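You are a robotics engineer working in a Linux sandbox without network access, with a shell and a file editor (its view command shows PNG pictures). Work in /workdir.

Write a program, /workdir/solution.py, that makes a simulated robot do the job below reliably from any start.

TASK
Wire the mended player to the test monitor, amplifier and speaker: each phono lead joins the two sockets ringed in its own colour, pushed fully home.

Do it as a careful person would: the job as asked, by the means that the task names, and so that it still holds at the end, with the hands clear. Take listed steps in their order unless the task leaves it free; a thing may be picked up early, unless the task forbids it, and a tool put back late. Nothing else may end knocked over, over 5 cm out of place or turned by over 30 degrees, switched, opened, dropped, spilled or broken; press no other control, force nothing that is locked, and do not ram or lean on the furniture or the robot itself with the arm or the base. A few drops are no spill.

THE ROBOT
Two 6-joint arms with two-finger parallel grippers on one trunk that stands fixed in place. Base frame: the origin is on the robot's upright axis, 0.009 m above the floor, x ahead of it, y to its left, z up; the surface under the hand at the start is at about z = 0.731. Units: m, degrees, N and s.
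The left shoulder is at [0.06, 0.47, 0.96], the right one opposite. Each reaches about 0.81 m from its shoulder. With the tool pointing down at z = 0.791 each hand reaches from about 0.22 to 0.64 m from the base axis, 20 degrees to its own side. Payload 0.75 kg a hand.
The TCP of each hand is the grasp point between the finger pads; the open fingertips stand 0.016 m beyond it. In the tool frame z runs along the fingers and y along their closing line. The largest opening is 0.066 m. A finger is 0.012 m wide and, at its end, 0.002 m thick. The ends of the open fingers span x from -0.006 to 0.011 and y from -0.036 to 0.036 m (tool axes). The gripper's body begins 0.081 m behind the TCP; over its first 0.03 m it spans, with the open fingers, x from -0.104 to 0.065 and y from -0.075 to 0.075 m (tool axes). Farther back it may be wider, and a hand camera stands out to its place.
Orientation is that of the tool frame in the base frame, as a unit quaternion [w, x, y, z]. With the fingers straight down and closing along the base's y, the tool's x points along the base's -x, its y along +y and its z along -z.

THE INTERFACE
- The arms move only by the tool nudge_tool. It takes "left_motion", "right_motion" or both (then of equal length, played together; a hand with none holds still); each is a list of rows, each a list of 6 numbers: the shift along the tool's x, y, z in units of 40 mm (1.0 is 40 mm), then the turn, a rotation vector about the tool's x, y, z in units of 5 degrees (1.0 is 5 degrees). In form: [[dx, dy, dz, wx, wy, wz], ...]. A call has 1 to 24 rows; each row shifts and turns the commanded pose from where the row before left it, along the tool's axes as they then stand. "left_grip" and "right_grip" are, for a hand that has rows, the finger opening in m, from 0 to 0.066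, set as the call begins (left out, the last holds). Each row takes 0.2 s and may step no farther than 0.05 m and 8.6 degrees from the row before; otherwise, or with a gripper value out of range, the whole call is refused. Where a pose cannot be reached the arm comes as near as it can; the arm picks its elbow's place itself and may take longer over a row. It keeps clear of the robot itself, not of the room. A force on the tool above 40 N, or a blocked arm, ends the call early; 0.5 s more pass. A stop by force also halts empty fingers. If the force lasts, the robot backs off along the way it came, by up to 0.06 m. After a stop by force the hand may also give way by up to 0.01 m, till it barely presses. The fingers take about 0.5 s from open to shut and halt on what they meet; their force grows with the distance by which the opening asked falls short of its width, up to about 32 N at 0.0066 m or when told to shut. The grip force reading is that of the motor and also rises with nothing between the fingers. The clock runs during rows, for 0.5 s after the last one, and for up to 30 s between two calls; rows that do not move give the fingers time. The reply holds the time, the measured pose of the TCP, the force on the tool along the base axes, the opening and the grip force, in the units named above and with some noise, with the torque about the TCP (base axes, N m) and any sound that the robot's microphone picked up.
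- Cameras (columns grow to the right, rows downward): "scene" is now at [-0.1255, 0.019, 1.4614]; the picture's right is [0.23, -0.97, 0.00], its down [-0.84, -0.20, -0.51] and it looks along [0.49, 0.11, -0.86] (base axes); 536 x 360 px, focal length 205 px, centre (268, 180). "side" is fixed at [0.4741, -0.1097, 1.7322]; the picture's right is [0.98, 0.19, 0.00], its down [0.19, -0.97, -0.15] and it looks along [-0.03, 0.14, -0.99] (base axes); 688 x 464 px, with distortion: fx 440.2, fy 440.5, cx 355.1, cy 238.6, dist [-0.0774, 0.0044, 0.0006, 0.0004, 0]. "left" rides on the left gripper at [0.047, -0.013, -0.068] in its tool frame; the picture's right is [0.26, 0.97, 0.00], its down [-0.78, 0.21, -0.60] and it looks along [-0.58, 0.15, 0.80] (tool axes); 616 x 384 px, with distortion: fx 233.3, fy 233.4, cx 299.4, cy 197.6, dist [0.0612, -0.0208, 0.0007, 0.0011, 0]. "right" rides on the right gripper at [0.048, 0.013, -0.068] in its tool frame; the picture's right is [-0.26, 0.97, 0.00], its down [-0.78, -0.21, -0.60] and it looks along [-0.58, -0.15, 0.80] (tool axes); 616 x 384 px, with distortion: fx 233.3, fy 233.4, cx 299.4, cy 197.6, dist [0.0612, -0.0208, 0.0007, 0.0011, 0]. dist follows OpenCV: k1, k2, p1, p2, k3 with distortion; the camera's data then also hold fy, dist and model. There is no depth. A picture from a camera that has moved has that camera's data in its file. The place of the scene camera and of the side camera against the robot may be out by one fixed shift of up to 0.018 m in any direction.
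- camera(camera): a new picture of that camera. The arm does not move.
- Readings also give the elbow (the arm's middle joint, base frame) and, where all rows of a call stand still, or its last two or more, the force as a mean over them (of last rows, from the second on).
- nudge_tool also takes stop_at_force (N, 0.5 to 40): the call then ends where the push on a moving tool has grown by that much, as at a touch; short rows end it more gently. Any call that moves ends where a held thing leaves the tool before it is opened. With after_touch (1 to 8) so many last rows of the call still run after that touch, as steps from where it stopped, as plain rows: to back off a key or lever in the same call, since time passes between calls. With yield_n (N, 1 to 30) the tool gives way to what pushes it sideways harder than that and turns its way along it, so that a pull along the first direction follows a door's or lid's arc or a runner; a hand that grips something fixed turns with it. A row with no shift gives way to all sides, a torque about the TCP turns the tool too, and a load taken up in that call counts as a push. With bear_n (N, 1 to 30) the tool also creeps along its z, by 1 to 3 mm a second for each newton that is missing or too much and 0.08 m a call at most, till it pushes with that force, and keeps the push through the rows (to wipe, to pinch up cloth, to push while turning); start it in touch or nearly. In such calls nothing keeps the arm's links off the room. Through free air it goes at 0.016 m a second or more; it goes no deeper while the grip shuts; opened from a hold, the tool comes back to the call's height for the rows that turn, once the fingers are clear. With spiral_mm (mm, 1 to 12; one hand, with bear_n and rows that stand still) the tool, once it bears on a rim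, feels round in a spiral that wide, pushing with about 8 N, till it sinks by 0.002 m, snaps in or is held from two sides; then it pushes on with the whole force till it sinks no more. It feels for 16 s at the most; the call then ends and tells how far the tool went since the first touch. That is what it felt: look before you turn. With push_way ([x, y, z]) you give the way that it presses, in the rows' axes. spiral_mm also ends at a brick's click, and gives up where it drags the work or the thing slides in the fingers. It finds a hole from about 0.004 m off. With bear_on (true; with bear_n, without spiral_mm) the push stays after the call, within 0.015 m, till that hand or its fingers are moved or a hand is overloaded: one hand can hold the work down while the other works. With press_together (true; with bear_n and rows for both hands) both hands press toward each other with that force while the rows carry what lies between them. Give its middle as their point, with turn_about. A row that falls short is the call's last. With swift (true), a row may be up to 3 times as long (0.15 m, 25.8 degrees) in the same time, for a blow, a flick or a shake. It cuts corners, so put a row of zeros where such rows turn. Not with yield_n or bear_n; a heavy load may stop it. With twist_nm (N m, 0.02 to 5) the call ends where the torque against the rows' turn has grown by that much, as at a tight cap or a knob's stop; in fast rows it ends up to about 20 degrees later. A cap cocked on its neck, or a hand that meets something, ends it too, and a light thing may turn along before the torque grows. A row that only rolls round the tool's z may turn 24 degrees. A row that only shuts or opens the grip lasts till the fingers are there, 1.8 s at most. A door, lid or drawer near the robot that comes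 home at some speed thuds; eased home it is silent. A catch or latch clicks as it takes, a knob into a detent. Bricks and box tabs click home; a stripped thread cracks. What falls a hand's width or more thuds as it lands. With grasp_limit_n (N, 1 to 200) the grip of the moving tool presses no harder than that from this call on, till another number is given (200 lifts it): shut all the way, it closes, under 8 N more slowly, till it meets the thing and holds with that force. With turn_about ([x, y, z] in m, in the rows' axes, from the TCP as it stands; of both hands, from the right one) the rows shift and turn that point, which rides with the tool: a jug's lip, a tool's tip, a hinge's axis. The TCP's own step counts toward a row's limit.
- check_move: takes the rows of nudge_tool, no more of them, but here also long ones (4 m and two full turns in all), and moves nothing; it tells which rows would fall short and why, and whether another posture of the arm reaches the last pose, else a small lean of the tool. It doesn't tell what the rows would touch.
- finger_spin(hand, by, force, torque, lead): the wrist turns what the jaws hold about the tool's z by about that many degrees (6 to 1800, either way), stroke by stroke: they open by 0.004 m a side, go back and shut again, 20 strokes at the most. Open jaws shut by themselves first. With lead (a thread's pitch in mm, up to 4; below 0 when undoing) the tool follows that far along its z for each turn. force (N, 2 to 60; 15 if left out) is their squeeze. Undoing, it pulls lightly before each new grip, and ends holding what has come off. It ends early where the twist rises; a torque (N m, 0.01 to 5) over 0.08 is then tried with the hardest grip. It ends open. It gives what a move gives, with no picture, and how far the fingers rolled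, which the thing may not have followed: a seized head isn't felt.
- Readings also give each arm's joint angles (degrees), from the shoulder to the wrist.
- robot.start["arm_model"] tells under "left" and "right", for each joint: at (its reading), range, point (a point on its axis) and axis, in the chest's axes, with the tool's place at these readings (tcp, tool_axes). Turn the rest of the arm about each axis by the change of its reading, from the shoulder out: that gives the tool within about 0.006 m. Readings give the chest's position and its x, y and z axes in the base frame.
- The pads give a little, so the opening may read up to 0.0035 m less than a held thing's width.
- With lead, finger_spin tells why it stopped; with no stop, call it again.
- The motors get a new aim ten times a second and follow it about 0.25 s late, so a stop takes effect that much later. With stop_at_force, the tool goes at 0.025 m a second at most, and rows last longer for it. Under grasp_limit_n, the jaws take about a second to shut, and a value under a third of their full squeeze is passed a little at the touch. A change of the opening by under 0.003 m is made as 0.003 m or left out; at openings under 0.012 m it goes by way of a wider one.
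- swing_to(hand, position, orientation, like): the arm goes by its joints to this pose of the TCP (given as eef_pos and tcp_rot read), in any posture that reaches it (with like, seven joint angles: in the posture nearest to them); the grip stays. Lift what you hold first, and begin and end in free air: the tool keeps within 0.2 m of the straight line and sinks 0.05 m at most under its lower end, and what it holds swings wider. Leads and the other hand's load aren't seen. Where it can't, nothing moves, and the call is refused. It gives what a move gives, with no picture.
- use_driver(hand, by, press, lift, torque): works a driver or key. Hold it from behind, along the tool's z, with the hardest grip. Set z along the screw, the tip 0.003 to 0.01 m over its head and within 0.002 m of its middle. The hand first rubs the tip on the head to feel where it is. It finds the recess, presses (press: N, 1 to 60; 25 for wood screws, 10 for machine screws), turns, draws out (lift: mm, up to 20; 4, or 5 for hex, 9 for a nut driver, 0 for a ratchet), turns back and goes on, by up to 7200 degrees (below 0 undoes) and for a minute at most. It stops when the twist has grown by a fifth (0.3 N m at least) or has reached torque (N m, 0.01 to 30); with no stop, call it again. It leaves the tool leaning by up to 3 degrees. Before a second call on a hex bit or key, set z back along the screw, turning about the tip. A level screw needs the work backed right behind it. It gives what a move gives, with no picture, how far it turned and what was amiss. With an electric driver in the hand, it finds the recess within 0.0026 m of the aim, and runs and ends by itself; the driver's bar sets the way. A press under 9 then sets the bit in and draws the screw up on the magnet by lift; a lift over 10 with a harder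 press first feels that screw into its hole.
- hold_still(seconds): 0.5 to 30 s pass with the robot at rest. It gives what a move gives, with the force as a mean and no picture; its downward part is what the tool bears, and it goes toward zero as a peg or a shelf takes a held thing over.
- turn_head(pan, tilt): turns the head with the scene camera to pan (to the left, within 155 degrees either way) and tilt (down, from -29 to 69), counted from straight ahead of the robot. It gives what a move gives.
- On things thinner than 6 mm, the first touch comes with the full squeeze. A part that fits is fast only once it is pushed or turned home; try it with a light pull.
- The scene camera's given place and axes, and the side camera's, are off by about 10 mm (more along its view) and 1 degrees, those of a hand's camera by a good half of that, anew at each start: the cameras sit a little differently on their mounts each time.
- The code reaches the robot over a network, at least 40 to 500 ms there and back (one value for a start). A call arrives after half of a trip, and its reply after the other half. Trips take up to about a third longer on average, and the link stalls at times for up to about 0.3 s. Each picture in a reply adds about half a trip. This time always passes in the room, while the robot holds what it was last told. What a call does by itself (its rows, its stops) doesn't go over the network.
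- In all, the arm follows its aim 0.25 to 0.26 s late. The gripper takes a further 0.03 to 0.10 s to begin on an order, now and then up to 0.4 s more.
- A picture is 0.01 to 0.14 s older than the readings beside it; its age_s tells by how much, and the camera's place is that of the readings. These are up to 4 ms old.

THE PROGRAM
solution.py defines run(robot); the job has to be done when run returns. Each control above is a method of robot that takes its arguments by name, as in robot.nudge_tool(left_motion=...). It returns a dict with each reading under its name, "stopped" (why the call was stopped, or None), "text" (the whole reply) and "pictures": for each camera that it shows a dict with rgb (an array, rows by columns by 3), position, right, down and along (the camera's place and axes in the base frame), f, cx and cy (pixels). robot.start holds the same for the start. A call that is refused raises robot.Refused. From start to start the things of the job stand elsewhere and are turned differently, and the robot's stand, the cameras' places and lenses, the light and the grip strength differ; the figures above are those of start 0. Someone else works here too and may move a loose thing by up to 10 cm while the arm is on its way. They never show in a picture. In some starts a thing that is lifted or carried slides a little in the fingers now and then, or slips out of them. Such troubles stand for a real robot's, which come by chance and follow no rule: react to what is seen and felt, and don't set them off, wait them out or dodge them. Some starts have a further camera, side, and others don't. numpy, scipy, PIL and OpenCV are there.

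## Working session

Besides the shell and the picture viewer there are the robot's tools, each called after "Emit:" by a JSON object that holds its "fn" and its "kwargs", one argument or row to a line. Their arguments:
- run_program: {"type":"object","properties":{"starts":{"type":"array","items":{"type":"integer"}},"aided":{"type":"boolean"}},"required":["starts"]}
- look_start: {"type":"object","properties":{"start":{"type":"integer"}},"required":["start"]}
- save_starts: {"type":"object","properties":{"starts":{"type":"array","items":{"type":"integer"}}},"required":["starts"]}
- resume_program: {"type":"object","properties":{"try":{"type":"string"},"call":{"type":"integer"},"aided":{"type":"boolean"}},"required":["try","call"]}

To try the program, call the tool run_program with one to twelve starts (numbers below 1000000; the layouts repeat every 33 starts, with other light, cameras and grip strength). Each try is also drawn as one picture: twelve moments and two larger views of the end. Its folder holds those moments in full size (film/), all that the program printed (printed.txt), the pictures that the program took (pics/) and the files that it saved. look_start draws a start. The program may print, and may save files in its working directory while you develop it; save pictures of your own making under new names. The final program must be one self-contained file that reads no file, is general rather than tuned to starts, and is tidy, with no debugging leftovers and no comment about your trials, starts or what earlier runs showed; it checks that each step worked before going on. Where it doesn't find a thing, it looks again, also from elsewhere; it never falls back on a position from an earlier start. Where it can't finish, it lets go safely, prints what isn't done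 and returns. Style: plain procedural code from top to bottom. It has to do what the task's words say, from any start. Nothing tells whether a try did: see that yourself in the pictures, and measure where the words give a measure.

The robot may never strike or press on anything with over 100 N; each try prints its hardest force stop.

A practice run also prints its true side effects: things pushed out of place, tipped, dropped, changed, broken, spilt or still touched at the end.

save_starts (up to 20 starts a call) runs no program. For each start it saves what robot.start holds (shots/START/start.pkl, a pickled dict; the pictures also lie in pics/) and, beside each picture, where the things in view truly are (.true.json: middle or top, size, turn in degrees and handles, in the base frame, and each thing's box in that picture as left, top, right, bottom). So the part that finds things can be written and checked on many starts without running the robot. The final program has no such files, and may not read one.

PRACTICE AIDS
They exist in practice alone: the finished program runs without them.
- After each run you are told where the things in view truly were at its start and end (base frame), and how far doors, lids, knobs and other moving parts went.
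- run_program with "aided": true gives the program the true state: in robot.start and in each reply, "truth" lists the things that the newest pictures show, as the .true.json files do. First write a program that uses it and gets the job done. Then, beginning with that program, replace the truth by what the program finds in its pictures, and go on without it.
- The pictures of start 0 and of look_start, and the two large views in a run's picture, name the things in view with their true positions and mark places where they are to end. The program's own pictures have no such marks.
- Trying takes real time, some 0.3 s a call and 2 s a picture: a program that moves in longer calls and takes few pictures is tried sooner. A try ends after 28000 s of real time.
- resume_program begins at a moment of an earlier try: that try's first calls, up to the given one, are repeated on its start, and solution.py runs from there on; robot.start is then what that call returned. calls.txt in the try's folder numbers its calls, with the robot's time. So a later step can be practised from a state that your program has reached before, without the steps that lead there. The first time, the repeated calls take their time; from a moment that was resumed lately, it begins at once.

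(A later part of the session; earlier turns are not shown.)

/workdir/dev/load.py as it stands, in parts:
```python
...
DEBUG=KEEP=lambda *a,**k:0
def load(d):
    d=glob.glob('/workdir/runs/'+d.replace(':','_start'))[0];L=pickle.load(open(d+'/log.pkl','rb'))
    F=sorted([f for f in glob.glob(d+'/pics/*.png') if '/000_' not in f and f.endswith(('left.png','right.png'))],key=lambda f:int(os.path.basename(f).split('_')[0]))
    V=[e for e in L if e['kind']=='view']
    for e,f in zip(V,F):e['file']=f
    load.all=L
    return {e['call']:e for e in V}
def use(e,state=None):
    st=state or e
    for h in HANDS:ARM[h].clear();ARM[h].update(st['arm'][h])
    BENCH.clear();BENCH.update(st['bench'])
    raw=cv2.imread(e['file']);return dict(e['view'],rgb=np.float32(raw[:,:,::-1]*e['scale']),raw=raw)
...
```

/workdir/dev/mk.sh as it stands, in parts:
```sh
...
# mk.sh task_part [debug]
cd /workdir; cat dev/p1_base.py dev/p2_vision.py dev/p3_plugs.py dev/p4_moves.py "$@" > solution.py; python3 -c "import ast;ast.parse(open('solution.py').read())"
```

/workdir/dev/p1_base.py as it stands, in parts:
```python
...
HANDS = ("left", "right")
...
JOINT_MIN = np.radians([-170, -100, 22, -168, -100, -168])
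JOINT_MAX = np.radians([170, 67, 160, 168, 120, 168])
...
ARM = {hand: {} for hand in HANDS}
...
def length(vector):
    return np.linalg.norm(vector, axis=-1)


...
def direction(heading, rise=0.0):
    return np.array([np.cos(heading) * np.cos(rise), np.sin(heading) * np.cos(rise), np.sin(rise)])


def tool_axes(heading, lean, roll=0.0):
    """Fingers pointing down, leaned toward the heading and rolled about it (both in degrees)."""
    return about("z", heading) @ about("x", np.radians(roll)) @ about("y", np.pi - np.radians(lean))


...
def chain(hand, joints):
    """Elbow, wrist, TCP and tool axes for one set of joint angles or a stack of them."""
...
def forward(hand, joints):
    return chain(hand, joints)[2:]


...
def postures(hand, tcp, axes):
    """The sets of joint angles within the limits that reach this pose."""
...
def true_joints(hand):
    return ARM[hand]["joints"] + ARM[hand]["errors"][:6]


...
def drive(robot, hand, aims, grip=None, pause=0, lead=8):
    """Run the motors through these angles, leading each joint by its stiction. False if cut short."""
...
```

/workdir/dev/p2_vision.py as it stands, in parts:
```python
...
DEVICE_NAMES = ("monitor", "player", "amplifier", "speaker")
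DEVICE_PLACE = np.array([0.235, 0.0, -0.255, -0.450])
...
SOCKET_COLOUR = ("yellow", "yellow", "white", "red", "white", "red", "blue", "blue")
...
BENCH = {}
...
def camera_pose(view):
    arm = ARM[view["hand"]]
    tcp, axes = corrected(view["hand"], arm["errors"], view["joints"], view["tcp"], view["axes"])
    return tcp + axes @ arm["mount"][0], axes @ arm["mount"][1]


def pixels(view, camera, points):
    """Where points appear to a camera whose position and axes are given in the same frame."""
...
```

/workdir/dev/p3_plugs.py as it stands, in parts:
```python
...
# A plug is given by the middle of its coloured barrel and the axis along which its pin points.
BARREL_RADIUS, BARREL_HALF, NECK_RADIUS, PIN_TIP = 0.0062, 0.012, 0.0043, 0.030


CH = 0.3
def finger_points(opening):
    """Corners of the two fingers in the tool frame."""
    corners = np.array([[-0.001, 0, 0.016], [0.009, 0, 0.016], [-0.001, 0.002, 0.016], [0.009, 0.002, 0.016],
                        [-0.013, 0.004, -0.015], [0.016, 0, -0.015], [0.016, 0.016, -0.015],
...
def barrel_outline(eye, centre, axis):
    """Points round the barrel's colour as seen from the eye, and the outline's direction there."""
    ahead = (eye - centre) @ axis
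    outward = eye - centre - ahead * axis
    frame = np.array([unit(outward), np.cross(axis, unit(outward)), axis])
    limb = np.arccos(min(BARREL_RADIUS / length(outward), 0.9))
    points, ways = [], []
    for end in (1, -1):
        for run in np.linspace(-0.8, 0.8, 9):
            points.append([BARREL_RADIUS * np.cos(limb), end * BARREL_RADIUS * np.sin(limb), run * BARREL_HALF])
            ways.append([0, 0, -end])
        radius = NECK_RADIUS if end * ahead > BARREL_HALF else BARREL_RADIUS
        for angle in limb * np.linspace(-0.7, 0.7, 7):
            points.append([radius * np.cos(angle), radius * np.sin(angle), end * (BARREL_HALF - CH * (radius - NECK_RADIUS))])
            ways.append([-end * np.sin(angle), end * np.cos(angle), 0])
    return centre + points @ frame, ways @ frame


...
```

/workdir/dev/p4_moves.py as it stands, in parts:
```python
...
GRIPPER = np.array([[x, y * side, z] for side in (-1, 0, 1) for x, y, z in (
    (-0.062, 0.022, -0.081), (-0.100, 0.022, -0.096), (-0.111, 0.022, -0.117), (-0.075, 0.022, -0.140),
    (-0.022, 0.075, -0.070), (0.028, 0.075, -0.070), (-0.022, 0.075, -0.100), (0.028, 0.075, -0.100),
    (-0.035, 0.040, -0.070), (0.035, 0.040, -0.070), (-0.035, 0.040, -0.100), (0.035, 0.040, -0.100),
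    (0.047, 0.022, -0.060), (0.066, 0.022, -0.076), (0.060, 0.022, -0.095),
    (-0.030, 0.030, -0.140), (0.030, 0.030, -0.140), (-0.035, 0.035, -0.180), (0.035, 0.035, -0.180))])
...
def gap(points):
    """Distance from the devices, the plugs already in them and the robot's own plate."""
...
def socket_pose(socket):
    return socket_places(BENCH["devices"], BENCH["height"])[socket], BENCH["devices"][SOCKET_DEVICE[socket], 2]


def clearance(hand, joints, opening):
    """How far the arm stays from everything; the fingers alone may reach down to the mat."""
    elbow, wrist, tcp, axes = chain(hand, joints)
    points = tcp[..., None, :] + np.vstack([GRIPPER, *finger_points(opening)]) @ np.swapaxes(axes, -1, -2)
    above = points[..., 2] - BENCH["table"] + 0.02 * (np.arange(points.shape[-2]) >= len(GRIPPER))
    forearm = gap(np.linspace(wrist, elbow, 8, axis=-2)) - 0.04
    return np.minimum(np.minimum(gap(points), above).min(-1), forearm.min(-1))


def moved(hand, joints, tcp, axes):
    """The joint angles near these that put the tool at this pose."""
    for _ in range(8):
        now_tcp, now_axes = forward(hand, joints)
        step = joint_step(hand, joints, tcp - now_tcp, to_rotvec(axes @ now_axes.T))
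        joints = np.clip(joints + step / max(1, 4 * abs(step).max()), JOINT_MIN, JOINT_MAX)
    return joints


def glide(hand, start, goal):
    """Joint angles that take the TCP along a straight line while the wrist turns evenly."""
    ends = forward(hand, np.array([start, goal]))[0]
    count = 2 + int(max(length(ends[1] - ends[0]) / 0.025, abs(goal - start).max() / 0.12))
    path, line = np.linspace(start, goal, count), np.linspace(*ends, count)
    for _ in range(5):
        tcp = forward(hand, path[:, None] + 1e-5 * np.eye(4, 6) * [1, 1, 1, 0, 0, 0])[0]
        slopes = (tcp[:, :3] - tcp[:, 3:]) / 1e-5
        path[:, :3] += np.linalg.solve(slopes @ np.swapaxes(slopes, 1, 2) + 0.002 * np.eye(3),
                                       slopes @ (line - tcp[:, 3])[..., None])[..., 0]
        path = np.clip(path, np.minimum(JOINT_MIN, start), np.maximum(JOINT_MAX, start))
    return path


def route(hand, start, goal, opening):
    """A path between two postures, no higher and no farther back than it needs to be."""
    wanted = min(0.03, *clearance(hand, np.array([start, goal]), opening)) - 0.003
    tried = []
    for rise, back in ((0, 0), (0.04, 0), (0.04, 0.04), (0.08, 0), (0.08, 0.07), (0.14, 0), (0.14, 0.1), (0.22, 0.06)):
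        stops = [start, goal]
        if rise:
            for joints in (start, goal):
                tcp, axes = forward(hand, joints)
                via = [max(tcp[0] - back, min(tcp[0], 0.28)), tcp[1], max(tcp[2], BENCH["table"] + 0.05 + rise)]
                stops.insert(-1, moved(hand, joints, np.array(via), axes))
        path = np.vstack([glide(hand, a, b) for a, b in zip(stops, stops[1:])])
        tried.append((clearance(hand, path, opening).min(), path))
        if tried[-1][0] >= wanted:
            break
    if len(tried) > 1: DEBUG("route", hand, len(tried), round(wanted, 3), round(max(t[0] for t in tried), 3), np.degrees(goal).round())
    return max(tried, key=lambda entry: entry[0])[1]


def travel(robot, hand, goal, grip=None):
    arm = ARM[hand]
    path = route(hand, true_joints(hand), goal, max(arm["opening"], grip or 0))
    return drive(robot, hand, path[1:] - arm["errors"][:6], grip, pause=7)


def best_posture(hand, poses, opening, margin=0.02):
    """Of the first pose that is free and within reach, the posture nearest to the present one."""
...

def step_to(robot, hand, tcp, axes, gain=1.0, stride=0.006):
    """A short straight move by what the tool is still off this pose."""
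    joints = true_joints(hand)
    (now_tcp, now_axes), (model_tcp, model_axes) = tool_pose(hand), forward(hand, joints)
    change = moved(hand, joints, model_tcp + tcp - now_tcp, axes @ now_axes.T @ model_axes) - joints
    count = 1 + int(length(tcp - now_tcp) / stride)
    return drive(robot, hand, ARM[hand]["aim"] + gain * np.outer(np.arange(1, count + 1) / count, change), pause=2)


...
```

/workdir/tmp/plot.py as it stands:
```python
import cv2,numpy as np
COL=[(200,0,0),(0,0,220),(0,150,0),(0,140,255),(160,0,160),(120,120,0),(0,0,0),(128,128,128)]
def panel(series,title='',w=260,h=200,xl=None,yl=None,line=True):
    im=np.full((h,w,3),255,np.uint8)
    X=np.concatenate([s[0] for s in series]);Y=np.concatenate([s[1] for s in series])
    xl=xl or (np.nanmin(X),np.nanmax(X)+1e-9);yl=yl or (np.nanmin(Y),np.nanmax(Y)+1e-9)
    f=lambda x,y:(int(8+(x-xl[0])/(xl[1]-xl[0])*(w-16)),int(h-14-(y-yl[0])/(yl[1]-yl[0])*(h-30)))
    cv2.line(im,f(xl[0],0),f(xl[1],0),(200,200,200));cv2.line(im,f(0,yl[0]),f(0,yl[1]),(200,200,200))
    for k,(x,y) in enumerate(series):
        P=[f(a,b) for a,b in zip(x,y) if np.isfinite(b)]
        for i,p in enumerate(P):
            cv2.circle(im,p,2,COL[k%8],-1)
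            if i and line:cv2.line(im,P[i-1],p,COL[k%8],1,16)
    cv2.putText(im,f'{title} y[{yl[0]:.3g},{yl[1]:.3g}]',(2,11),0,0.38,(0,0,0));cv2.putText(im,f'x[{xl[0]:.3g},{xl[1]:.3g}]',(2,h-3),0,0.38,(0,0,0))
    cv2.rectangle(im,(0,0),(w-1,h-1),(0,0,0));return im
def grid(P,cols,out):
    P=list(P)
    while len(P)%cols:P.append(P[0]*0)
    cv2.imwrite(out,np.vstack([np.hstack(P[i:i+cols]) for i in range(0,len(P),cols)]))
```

View /workdir/tmp/a.png

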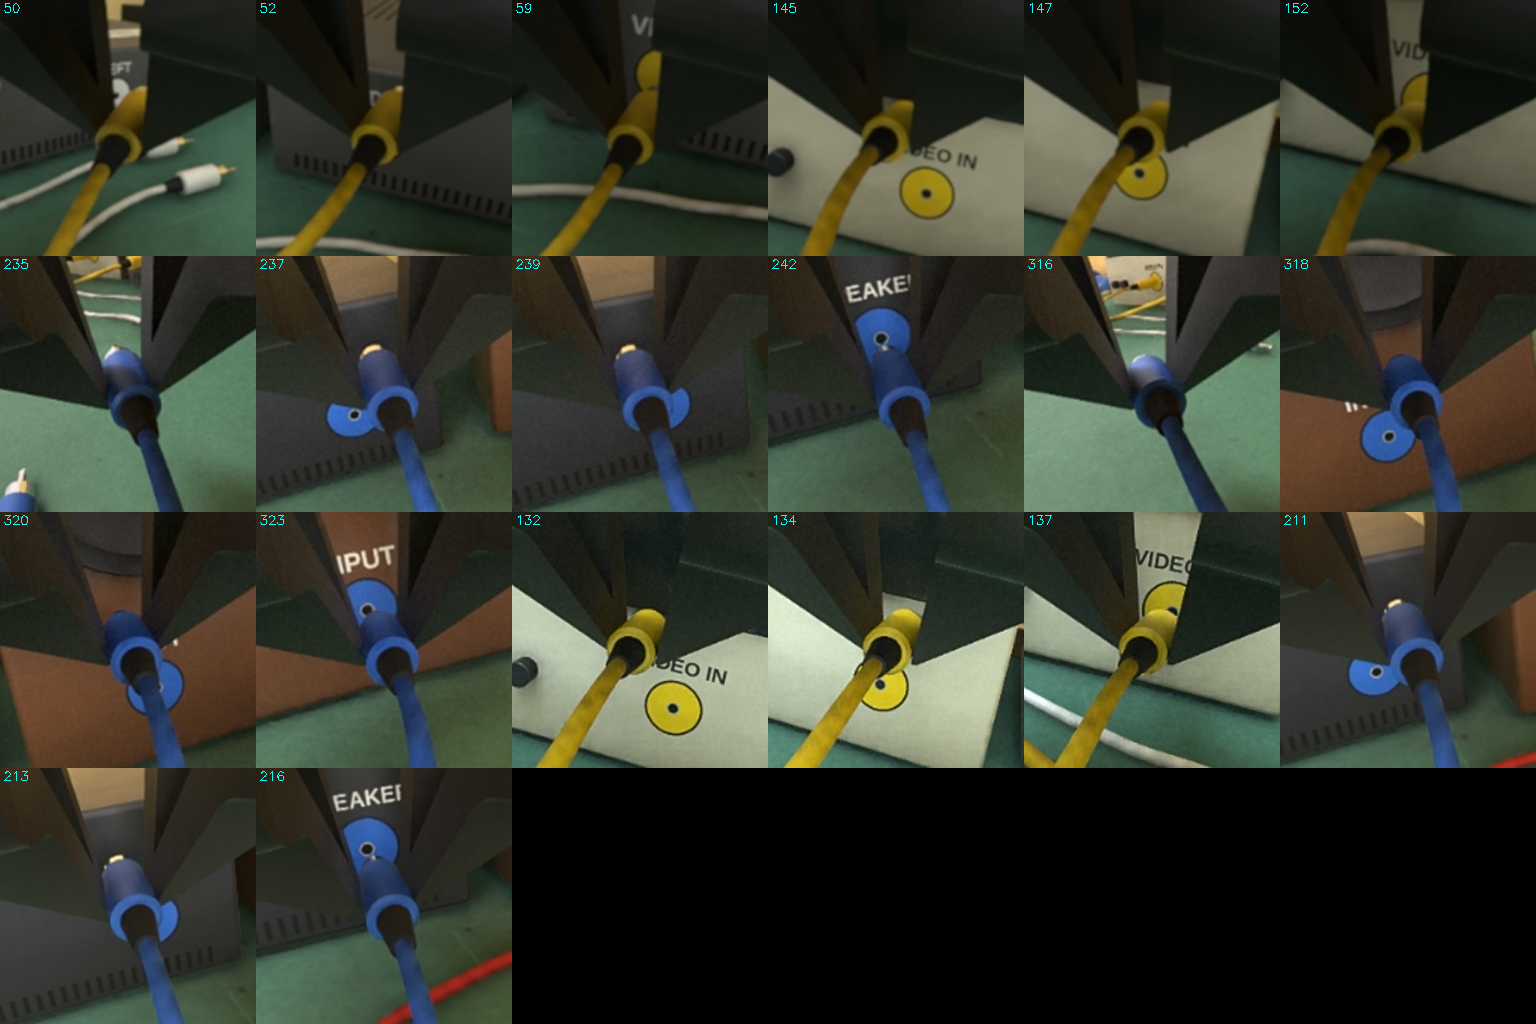

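```bash
cd /workdir && python3 - <<'EOF'
import re
s=open('dev/p4_moves.py').read()
a=s.index('def clearance(');b=s.index('def moved(')
s=s[:a]+'''def clearances(hand, joints, opening):
    """How far points of the arm stay from everything; the fingers alone may reach down to the mat."""
    elbow, wrist, tcp, axes = chain(hand, joints)
    in_tool = np.vstack([GRIPPER, *finger_points(opening), ARM[hand]["pin"]])
    points = tcp[..., None, :] + in_tool @ np.swapaxes(axes, -1, -2)
    above = points[..., 2] - BENCH["table"] + 0.02 * (np.arange(len(in_tool)) >= len(GRIPPER))
    forearm = gap(np.linspace(wrist, elbow, 8, axis=-2)) - 0.04
    return np.concatenate([np.minimum(gap(points), above), forearm], -1)


'''+s[b:]
a=s.index('def glide(');b=s.index('def step_to(')
s=s[:a]+'''def glide(hand, start, goal):
    """Joint angles that take the TCP along a straight line; the forearm rolls while the wrist is bent."""
    ends = forward(hand, np.array([start, goal]))[0]
    count = 2 + int(max(length(ends[1] - ends[0]) / 0.025, abs(goal - start).max() / 0.1))
    path, line = np.linspace(start, goal, count), np.linspace(*ends, count)
    progress = np.cumsum(np.r_[0, np.clip(abs(path[1:, 4] + path[:-1, 4]), 0.1, 0.6) ** 2])
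    path += np.outer((progress / progress[-1] - np.linspace(0, 1, count)) * (goal - start)[3], [0, 0, 0, 1, 0, -1])
    for _ in range(5):
        tcp = forward(hand, path[:, None] + 1e-5 * np.eye(4, 6) * [1, 1, 1, 0, 0, 0])[0]
        slopes = (tcp[:, :3] - tcp[:, 3:]) / 1e-5
        path[:, :3] += np.linalg.solve(slopes @ np.swapaxes(slopes, 1, 2) + 0.002 * np.eye(3),
                                       slopes @ (line - tcp[:, 3])[..., None])[..., 0]
        path = np.clip(path, np.minimum(JOINT_MIN, start), np.maximum(JOINT_MAX, start))
    return path


def route(hand, start, goal, opening):
    """A path between two postures, no higher and no farther back than it needs to be."""
    wanted = clearances(hand, np.array([start, goal]), opening).min(0).clip(max=0.035)
    tried = []
    for rise, back in ((0, 0), (0.04, 0), (0.04, 0.04), (0.08, 0), (0.08, 0.07), (0.14, 0), (0.14, 0.1), (0.22, 0.06)):
        stops = [start, goal]
        if rise:
            for joints in (start, goal):
                tcp, axes = forward(hand, joints)
                via = [max(tcp[0] - back, min(tcp[0], 0.28)), tcp[1], max(tcp[2], BENCH["table"] + 0.05 + rise)]
                stops.insert(-1, moved(hand, joints, np.array(via), axes))
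        path = np.vstack([glide(hand, a, b)[1:] for a, b in zip(stops, stops[1:])])
        tried.append((np.max((wanted - clearances(hand, path, opening)) / wanted.clip(0.005)), path))
        if tried[-1][0] < 0.3:
            break
    if min(t[0] for t in tried) > 0.3: DEBUG("route", hand, [round(t[0], 2) for t in tried], np.degrees(goal).round())
    return min(tried, key=lambda entry: entry[0])[1]


def travel(robot, hand, goal, grip=None):
    """Go to this posture and come to rest there, starting afresh if a move is cut short."""
    arm = ARM[hand]
    for _ in range(3):
        path = route(hand, true_joints(hand), goal, max(arm["opening"], grip or 0))
        if drive(robot, hand, path - arm["errors"][:6], grip, pause=7):
            if abs(true_joints(hand) - goal).max() > 0.1: DEBUG("off posture", np.degrees(true_joints(hand)), np.degrees(goal))
            return True
        if arm["opening"] < EMPTY:
            break
    return False


def reaches(hand, tcp, axes, opening):
    """The free postures for this pose, each with a cost for being cramped, near a limit or straight-wristed."""
    found = []
    for joints in postures(hand, tcp, axes):
        room = clearances(hand, joints, opening).min()
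        margin = np.minimum(joints - JOINT_MIN, JOINT_MAX - joints).min()
        if room > 0.004:
            found.append((np.maximum(1 - np.array([room / 0.015, margin / 0.3, abs(joints[4]) / 0.35]), 0) @ [3, 1.5, 2],
                          joints))
    return found


def swing(start, goal):
    """A cost for the way between two postures."""
    change = goal - start
    return 0.1 * (length(change) + abs(change[3] + change[5]))


def go_to(robot, hand, poses, grip=None):
    """Travel to the easiest of these poses, favouring the first. False if none can be reached."""
    options = [(cost + swing(true_joints(hand), joints) + 0.2 * rank, joints)
               for rank, (tcp, axes) in enumerate(poses)
               for cost, joints in reaches(hand, np.array(tcp), axes, grip or ARM[hand]["opening"])]
    return bool(options) and travel(robot, hand, min(options, key=lambda option: option[0])[1], grip)


'''+s[b:]
open('dev/p4_moves.py','w').write(s)
s=open('dev/p3_plugs.py').read()
s=s.replace('''

CH = 0.3
def finger_points''','''CHAMFER = 0.0006
# Finger openings: for looking, for going round a plug, and the least and most that a held plug reads.
WIDE, AJAR, EMPTY, OVERFULL = 0.066, 0.028, 0.0085, 0.0135
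FINGERTIP = np.array([0.004, 0, 0.016])


def finger_points''').replace("0.0043, 0.030\nCHAMFER","0.0043, 0.030\nCHAMFER")
s=s.replace('''        radius = NECK_RADIUS if end * ahead > BARREL_HALF else BARREL_RADIUS
''','''        radius, inset = (NECK_RADIUS, 0) if end * ahead > BARREL_HALF else (BARREL_RADIUS, CHAMFER)
''').replace("(BARREL_HALF - CH * (radius - NECK_RADIUS))","(BARREL_HALF - inset)")
open('dev/p3_plugs.py','w').write(s)
EOF
head -14 dev/p3_plugs.py
cat > dev/p5_plan.py <<'EOF'


# ---------------------------------------------------------------- planning

# Leans of the fingers (degrees) with which a plug can be pushed in, and what each costs.
PUSH_LEANS = {35: 0.0, 43: 0.15, 27: 0.25}


def heading_of(axis):
    return np.arctan2(axis[1], axis[0])


def grip_pose(centre, heading, lean, roll=0):
    """The tool's pose round a lying plug, with the lowest corner of the fingers just off the mat."""
    axes = tool_axes(heading, lean, roll)
    lowest = ((finger_points(AJAR)[:, :4] - FINGERTIP) @ axes[2]).min()
    down = tool_axes(heading, 0, roll)[:, 2]
    return centre + (BARREL_RADIUS - 0.001 + lowest) * down - axes @ FINGERTIP, axes


def push_options(socket):
    """The ways to stand at a socket with its plug pushed home."""
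    place, yaw = socket_pose(socket)
    options = []
    for hand, lean, roll in itertools.product(HANDS, PUSH_LEANS, (0, -12, 12, -24, 24)):
        axes = tool_axes(yaw, lean, roll)
        for cost, joints in reaches(hand, place - 0.016 * direction(yaw) - axes @ FINGERTIP, axes, AJAR):
            options.append(dict(socket=socket, hand=hand, lean=lean, roll=roll, joints=joints,
                                cost=cost + PUSH_LEANS[lean] + abs(roll) / 40))
    return options


def pick_options(plug, grips):
    """The ways to take a lying plug. Fingers that come askew turn it into line as they shut."""
    options = []
    for hand, lean, turn, roll in grips:
        pose = grip_pose(plug["centre"], heading_of(plug["axis"]) + np.radians(turn), lean, roll)
        skew = abs((turn + 90) % 180 - 90)
        for cost, joints in reaches(hand, *pose, AJAR):
            options.append(dict(plug=plug, hand=hand, lean=lean, turn=turn, roll=roll, joints=joints,
                                opening=AJAR + 0.0002 * skew, cost=cost + (skew / 35) ** 2 + abs(roll) / 10))
    return options


def direct_jobs(plug, pushes, turns=(0, -15, 15, -30, 30)):
    """The ways to take a plug straight to a socket, as (cost, pick, push)."""
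    pushes = [push for push in pushes if SOCKET_COLOUR[push["socket"]] == plug["colour"]]
    grips = dict.fromkeys((push["hand"], push["lean"], turn, 0) for push in pushes for turn in turns)
    return [(pick["cost"] + push["cost"] + swing(pick["joints"], push["joints"]), pick, push)
            for pick in pick_options(plug, grips) for push in pushes
            if (pick["hand"], pick["lean"]) == (push["hand"], push["lean"])]
EOF
cat > dev/layouts.py <<'EOF'
# layout(i) -> sets BENCH from the truth and gives the plugs
import json
def layout(i):
    T={}
    for c in ['scene','side','left','right']:
        try:d=json.load(open(f'/workdir/shots/{i}/pics/000_{c}.true.json'))
        except: continue
        for t in d['things']: T[(t['name'],tuple(t['centre']))]=t
    D=np.full((4,3),np.nan)
    for t in T.values():
        for k,n in enumerate(DEVICE_NAMES):
            if n in t['name']:
                yaw=np.radians(t['yaw']+90);D[k]=[*(np.array(t['centre'])-[.086,.09,.09,.0895][k]*direction(yaw))[:2],yaw];table=t['centre'][2]-t['size'][2]/2
    k=[k for k in (1,2,0,3) if np.isfinite(D[k,0])]
    if not k:return None
    k=k[0]
    for j in range(4):
        if np.isnan(D[j,0]):D[j]=D[k]+(DEVICE_PLACE[j]-DEVICE_PLACE[k])*np.array([-np.sin(D[k,2]),np.cos(D[k,2]),0])
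    BENCH.update(devices=D,table=table,height=table+.037,filled=set())
    for h in HANDS:ARM[h].update(pin=FINGERTIP,errors=np.zeros(12))
    P=[]
    for t in T.values():
        if 'plug' in t['name']:
            col=t['name'].split()[0];a=direction(np.radians(t['yaw']+90))
            if (a[1]>0)==(col in('yellow','white')):a=-a
            P.append(dict(colour=col,axis=a,centre=np.r_[t['centre'][:2],table+.0062]-.005*a))
    return P
EOF
cat > tmp/pl1.py <<'EOF'
exec(open('/workdir/dev/load.py').read());exec(open('/workdir/dev/layouts.py').read())
for i in range(33):
    P=layout(i)
    if P is None:print(i,'none');continue
    t=time.time();pushes=[o for s in range(8) for o in push_options(s)]
    out=[]
    for s in range(8):
        o=min([o for o in pushes if o['socket']==s],key=lambda o:o['cost'],default=None);out.append('--' if o is None else '%.1f'%o['cost'])
    L=[]
    for p in P:
        J=direct_jobs(p,pushes);c=[min([j[0] for j in J if j[2]['socket']==s],default=9) for s in range(8) if SOCKET_COLOUR[s]==p['colour']]
        x=''
        if min(c)>3:
            O=pick_options(p,itertools.product(HANDS,(35,20,0,-20),[a+b for a in(0,180) for b in(0,-22,22,-45,45)],(0,-10,10)))
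            o=min(O,key=lambda o:o['cost'],default=None);x='(NONE %s)'%p['centre'][:2] if o is None else '(%s %d %d %d %.1f)'%(o['hand'][0],o['lean'],o['turn'],o['roll'],o['cost'])
        L.append(p['colour'][0]+'%.0f%.0f'%tuple(c)+x)
    print(i,'%.2f'%BENCH['devices'][1,0],' '.join(out),'|',' '.join(L),'%.0fs'%(time.time()-t))
EOF
python3 tmp/pl1.py
```

```text
# --------------------------------------------------------------- the plugs

# A plug is given by the middle of its coloured barrel and the axis along which its pin points.
BARREL_RADIUS, BARREL_HALF, NECK_RADIUS, PIN_TIP = 0.0062, 0.012, 0.0043, 0.030
CHAMFER = 0.0006
# Finger openings: for looking, for going round a plug, and the least and most that a held plug reads.
WIDE, AJAR, EMPTY, OVERFULL = 0.066, 0.028, 0.0085, 0.0135
FINGERTIP = np.array([0.004, 0, 0.016])


def finger_points(opening):
    """Corners of the two fingers in the tool frame."""
0 0.53 0.7 0.6 0.6 1.2 0.6 0.6 0.6 0.7 | y11 y11 w29 w99(r 35 158 -10 2.6) r21 r32 b11 b11 0s
1 0.51 0.7 0.6 0.7 1.2 0.6 0.6 0.9 0.7 | y11 y11 w19 w19 r21 r21 b11 b11 0s
2 0.49 0.7 0.6 0.6 0.9 0.6 0.6 0.6 0.7 | y11 y11 w13 w99(l 35 158 0 1.1) r21 r11 b11 b11 0s
3 0.48 0.7 0.6 0.6 0.7 0.6 0.6 0.6 0.7 | y11 y11 w13 w13 r21 r21 b11 b11 0s
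4 0.51 0.7 0.6 0.6 1.0 0.6 0.6 0.6 0.7 | y11 y11 w99(l 20 180 0 0.0) w99(l 20 158 0 0.6) r11 r99(l 35 202 0 0.5) b11 b11 0s
5 0.55 0.7 0.6 0.9 1.6 0.6 0.6 0.8 1.2 | y11 y11 w13 w29 r21 r54(r 0 0 -10 1.1) b99(l 20 158 0 0.4) b22 0s
6 0.50 0.7 0.6 0.8 0.6 0.6 0.6 0.7 0.7 | y11 y11 w33 w44(r 20 180 0 0.0) r11 r11 b99(r 35 45 10 4.7) b33 0s
7 0.52 0.7 0.6 0.9 0.6 0.6 0.6 0.7 0.7 | y11 y11 w99(l 0 0 0 0.5) w99(r 35 180 0 0.8) r11 r11 b11 b11 0s
8 0.57 0.7 0.6 0.9 1.6 0.6 0.6 0.6 1.0 | y11 y11 w19 w29 r21 r21 b11 b11 0s
9 0.45 0.7 0.6 0.6 0.6 0.6 0.6 0.6 0.7 | y11 y11 w12 w12 r11 r54(r 0 0 -10 1.1) b99(NONE [ 0.2  -0.07]) b11 0s
10 0.55 0.7 0.6 0.9 1.4 0.6 0.6 0.6 0.8 | y11 y11 w19 w29 r21 r33 b11 b11 0s
11 0.51 0.7 0.6 0.9 0.8 0.6 0.6 0.8 1.0 | y33 y99(r 20 158 -10 1.4) w19 w49(l 0 180 0 0.3) r11 r11 b11 b11 0s
12 0.49 0.7 0.6 0.8 0.6 0.6 0.6 0.7 0.7 | y11 y22 w29 w99(r 35 180 0 0.2) r11 r33 b11 b11 0s
13 0.51 0.7 0.6 0.9 0.9 0.6 0.6 0.8 1.0 | y11 y11 w19 w99(l 20 158 -10 2.8) r22 r99(r 35 202 0 0.7) b11 b11 0s
14 0.50 0.7 0.6 0.7 0.8 0.6 0.6 0.6 0.8 | y11 y11 w19 w99(r -20 0 10 1.0) r11 r99(r 35 202 0 0.4) b11 b11 0s
15 0.45 0.7 0.6 0.6 0.6 0.6 0.6 0.6 0.7 | y11 y11 w23 w12 r32 r99(r 35 225 0 3.1) b11 b11 0s
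16 0.52 0.7 0.6 0.6 1.0 0.6 0.6 0.6 1.0 | y11 y11 w29 w99(l 20 158 -10 2.0) r21 r32 b11 b11 0s
17 0.55 0.7 0.6 1.0 1.2 0.6 0.6 0.9 1.1 | y11 y11 w19 w19 r33 r99(r 35 202 10 1.4) b11 b11 0s
18 0.55 0.7 0.6 0.9 1.4 0.6 0.6 0.6 1.1 | y11 y11 w19 w29 r21 r32 b11 b11 0s
19 0.53 0.7 0.6 0.6 1.1 0.6 0.6 0.7 0.7 | y11 y11 w19 w99(l 20 158 -10 2.1) r21 r99(r 0 180 10 1.5) b11 b11 0s
20 0.50 0.7 0.6 0.6 0.9 0.6 0.6 0.7 1.0 | y11 y99(l 20 22 10 1.9) w13 w24 r21 r21 b11 b11 0s
21 0.45 0.7 0.6 0.6 0.6 0.6 0.6 0.6 1.0 | y99(r 35 202 0 0.4) y11 w13 w99(r 35 158 0 0.8) r21 r99(r 20 180 0 0.0) b99(r -20 -22 0 0.8) b12 1s
22 0.54 0.7 0.6 0.9 1.3 0.6 0.6 0.9 1.0 | y11 y11 w19 w19 r21 r22 b11 b11 0s
23 0.54 0.7 0.6 0.6 1.2 0.7 0.6 0.6 1.0 | y11 y11 w19 w19 r21 r42 b11 b11 0s
24 0.50 0.7 0.6 0.9 0.6 0.6 0.6 0.7 0.7 | y11 y22 w29 w99(l 20 22 10 1.4) r11 r22 b11 b11 0s
25 0.52 0.7 0.6 0.6 1.0 0.6 0.6 0.6 1.0 | y11 y11 w19 w19 r21 r99(r 35 225 10 2.7) b22 b11 0s
26 0.51 0.7 0.6 0.6 0.9 0.6 0.6 0.6 1.0 | y11 y11 w13 w35(l 20 22 10 1.4) r21 r21 b22 b99(r 35 202 10 1.4) 0s
27 0.51 0.7 0.6 0.6 0.9 0.6 0.6 0.7 1.0 | y22 y21 w14 w14 r21 r21 b11 b11 0s
28 0.50 0.7 0.8 0.6 0.6 0.6 0.6 0.7 0.9 | y11 y11 w29 w29 r11 r44(r 0 0 -10 1.0) b11 b11 0s
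29 0.54 0.7 0.6 0.6 1.2 0.6 0.6 0.6 0.7 | y11 y11 w29 w99(l 35 158 0 0.9) r21 r99(r 0 180 10 1.1) b11 b11 0s
30 0.52 0.7 0.8 0.8 0.6 0.6 0.7 0.9 1.0 | y11 y11 w22 w44(l 35 22 0 1.9) r11 r11 b11 b11 0s
31 0.55 0.7 0.6 0.7 1.3 0.7 0.6 0.6 1.0 | y11 y11 w19 w29 r32 r99(l 35 202 0 0.9) b11 b11 0s
32 0.54 0.7 0.6 0.6 1.2 0.6 0.6 0.6 0.7 | y11 y11 w19 w19 r21 r32 b11 b11 0s
```

```bash
cd /workdir && cat > tmp/pl2.py <<'EOF'
exec(open('/workdir/dev/load.py').read());exec(open('/workdir/dev/layouts.py').read())
for i in (6,9,21,26):
    P=layout(i);p=min(P,key=lambda p:p['centre'][0]);print(i,p['centre'],heading_of(p['axis'])*57.3)
    O=pick_options(p,itertools.product(HANDS,(43,35,20,0,-20,-35),[a+b for a in(0,180) for b in(0,-20,20,-40,40,-55,55,-70,70)],(0,-10,10,-20,20)))
    for o in sorted(O,key=lambda o:o['cost'])[:6]:print('   ',o['hand'][0],o['lean'],o['turn'],o['roll'],round(o['cost'],1),np.degrees(o['joints']).round(),clearances(o['hand'],o['joints'],AJAR).min().round(3))
L=[]
for i in (9,6):
    for c in ('side','right'):L.append(cv2.resize(cv2.imread(f'shots/{i}/pics/000_{c}.png'),(640,410)))
grid(L,2,'tmp/a.png')
EOF
rm tmp/a.png; python3 tmp/pl2.py
```

```text
6 [ 0.21 -0.09  0.74] 83.00611389559833
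    r -35 -55 0 4.0 [59. 52. 75. 17. 84. 25.] 0.008
    r 35 125 0 4.2 [  60.   51.   77.   18.   83. -155.] 0.008
    r 43 125 0 4.3 [  58.   57.   69.   20.   93. -156.] 0.009
    r 20 20 20 4.4 [  55.   35.  107. -140.  -47.  105.] 0.005
    r 20 20 20 4.4 [ 55.  35. 107.  40.  47. -75.] 0.005
    r -35 -40 10 4.4 [59. 53. 73. 17. 86.  7.] 0.006
9 [ 0.2  -0.07  0.74] 118.0086920443446
21 [ 0.25 -0.04  0.75] -65.0047879905288
    r 43 200 0 0.3 [  48.   43.   98.   57.   54. -128.] 0.021
    r 43 200 0 0.3 [  48.   43.   98. -123.  -54.   52.] 0.021
    r 35 200 0 0.3 [  51.   40.   98.   48.   50. -119.] 0.021
    r 35 200 0 0.3 [  51.   40.   98. -132.  -50.   61.] 0.021
    r -35 20 0 0.3 [50. 41. 98. 49. 50. 60.] 0.021
    r -35 20 0 0.3 [  50.   41.   98. -131.  -50. -120.] 0.021
26 [0.31 0.23 0.75] -74.00545094306356
    l 35 0 0 0.0 [-31.  22. 143.  65. -26. -26.] 0.02
    l 0 0 0 0.0 [-45.  24. 121.   0.  35.  29.] 0.021
    l 0 180 0 0.0 [ -44.   24.  123.    0.   34. -150.] 0.021
    l -20 0 0 0.0 [-50.  34. 105.   9.  60.  18.] 0.021
    l -35 0 0 0.0 [-52.  43.  92.  12.  78.  15.] 0.021
    l -35 180 0 0.1 [ -30.   22.  144. -116.   27.  -22.] 0.019
```

View /workdir/tmp/a.png

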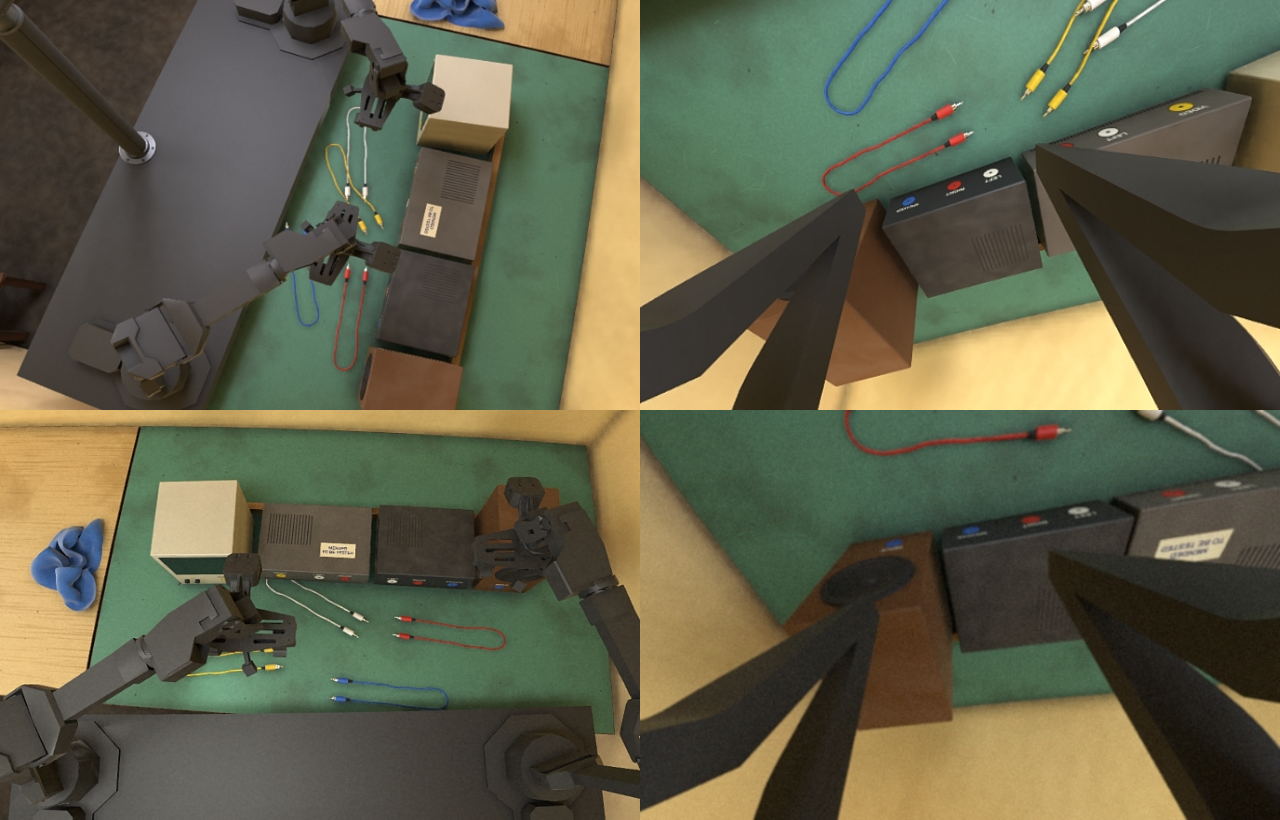

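```bash
cd /workdir && cat > tmp/plate.py <<'EOF'
exec(open('/workdir/dev/load.py').read())
L=[]
for d,ids in(('009:0',(138,312)),('009:10',(276,))):
    E=load(d)
    for i in ids:
        v=use(E[min(E,key=lambda k:abs(k-i))]);cam=camera_pose(v);im=np.uint8(255*(v['raw']/255)**0.6);print(cam[0])
        for z,c in((.833,(255,0,255)),(.813,(255,255,0)),(.793,(0,255,0))):
            pts=np.c_[np.full(40,.19),np.linspace(-.6,.6,40),np.full(40,z)];pts=pts[(pts-cam[0])@cam[1][:,2]>.03]
            for q in pixels(v,cam,pts):cv2.circle(im,tuple(q.round().astype(int)),1,c,-1)
        L.append(im[::-1,::-1])
grid(L,2,'tmp/a.png')
EOF
rm tmp/a.png; python3 tmp/plate.py
```

```text
[0.31 0.24 0.79]
[ 0.3  -0.09  0.77]
[ 0.32 -0.18  0.79]
```

View /workdir/tmp/a.png

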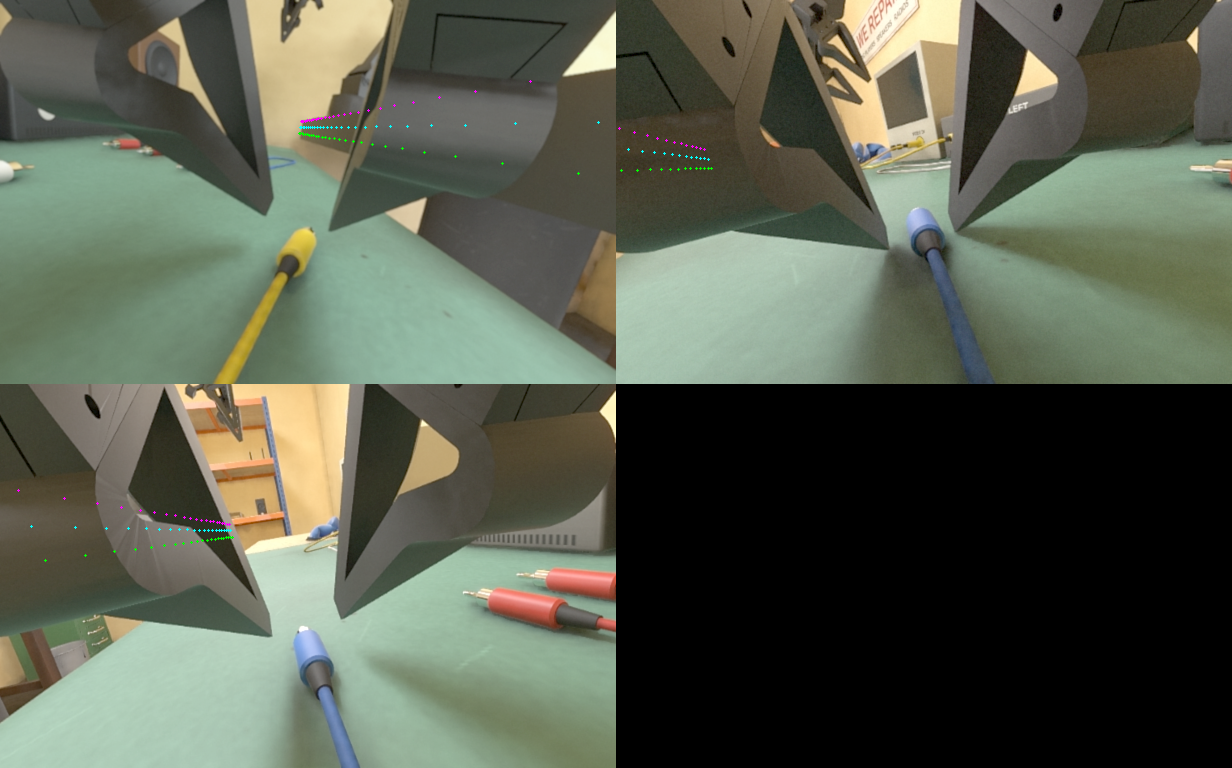

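```bash
cd /workdir && cat > tmp/plate.py <<'EOF'
exec(open('/workdir/dev/load.py').read())
L=[]
for d,ids in(('009:0',(138,140,142,40)),):
    E=load(d)
    for i in ids:
        v=use(E[min(E,key=lambda k:abs(k-i))]);cam=camera_pose(v);im=np.uint8(np.clip(v['raw']*3.,0,255));print(cam[0])
        for z,c in((.833,(255,0,255)),(.813,(255,255,0)),(.793,(0,255,0))):
            pts=np.c_[np.full(20,.19),np.linspace(-.6,.6,20),np.full(20,z)];pts=pts[(pts-cam[0])@cam[1][:,2]>.03]
            for q in pixels(v,cam,pts):cv2.circle(im,tuple(q.round().astype(int)),1,c,-1)
        L.append(cv2.resize(im[::-1,::-1][30:260,290:],None,fx=1.7,fy=1.7))
grid(L,2,'tmp/a.png')
EOF
rm tmp/a.png; python3 tmp/plate.py
```

```text
[0.31 0.24 0.79]
[0.31 0.24 0.77]
[0.31 0.24 0.82]
[0.35 0.21 0.81]
```

View /workdir/tmp/a.png

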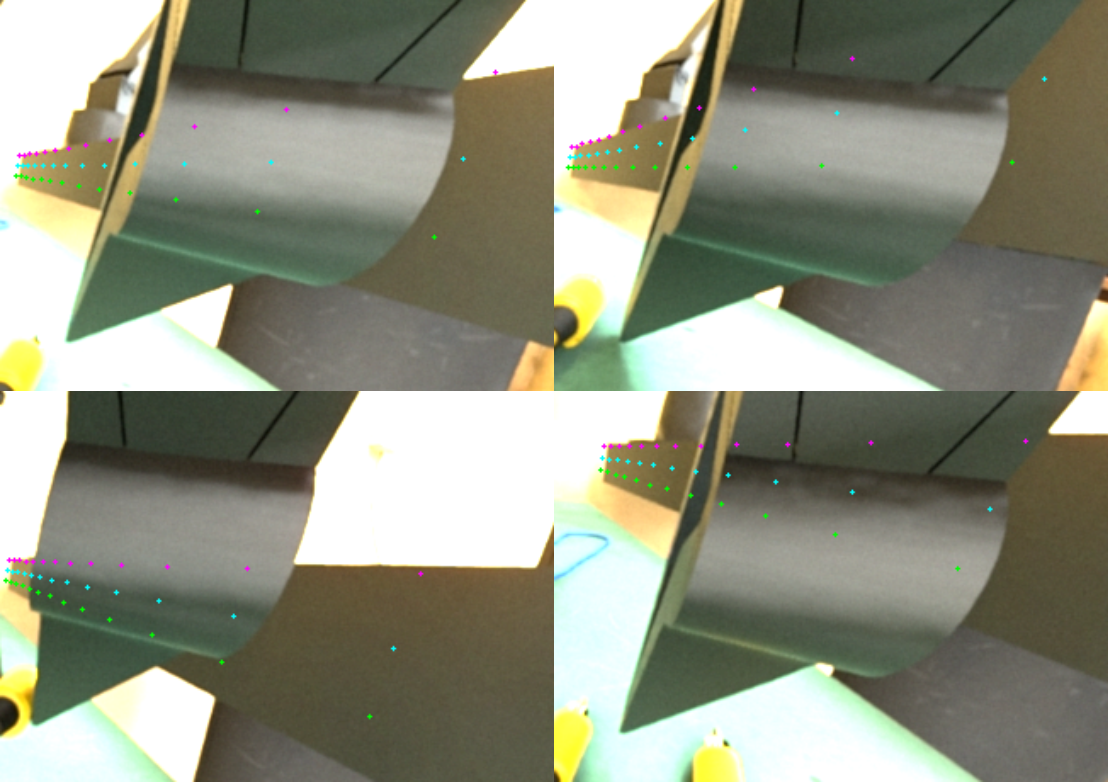

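```bash
cd /workdir && sed -i 's/^PLATE = .*/PLATE = (np.array([-0.1, 0, 0.803]), 0.0, np.array([0.29, 0.8, 0.031]))/' dev/p4_moves.py && sed -i 's/(43,35,20,0,-20,-35)/(43,35,20,0,-20,-35,-43)/; /^L=\[\]/,$d' tmp/pl2.py && python3 tmp/pl2.py | head -16
```

```text
6 [ 0.21 -0.09  0.74] 83.00611389559833
    r 43 125 0 3.1 [  58.   57.   69.   20.   93. -156.] 0.019
    r -43 -55 0 3.2 [58. 58. 66. 20. 94. 24.] 0.015
    r 43 40 20 3.3 [  47.   40.  107.   59.   58. -113.] 0.016
    r 43 40 20 3.3 [  47.   40.  107. -121.  -58.   67.] 0.016
    r 35 40 20 3.3 [  50.   39.  105.   49.   56. -103.] 0.015
    r 35 40 20 3.3 [  50.   39.  105. -131.  -56.   77.] 0.015
9 [ 0.2  -0.07  0.74] 118.0086920443446
    r -43 235 0 2.5 [53. 50. 86. 38. 74. 40.] 0.015
    r -43 235 0 2.5 [  53.   50.   86. -142.  -74. -140.] 0.015
    r 43 40 0 2.8 [  52.   44.   97.   47.   63. -137.] 0.008
    r 43 40 0 2.8 [  52.   44.   97. -133.  -63.   43.] 0.008
    r 43 55 0 2.9 [  54.   48.   87.   38.   73. -140.] 0.013
    r 43 55 0 2.9 [  54.   48.   87. -142.  -73.   40.] 0.013
21 [ 0.25 -0.04  0.75] -65.0047879905288
    r 43 200 0 0.3 [  48.   43.   98.   57.   54. -128.] 0.021
```

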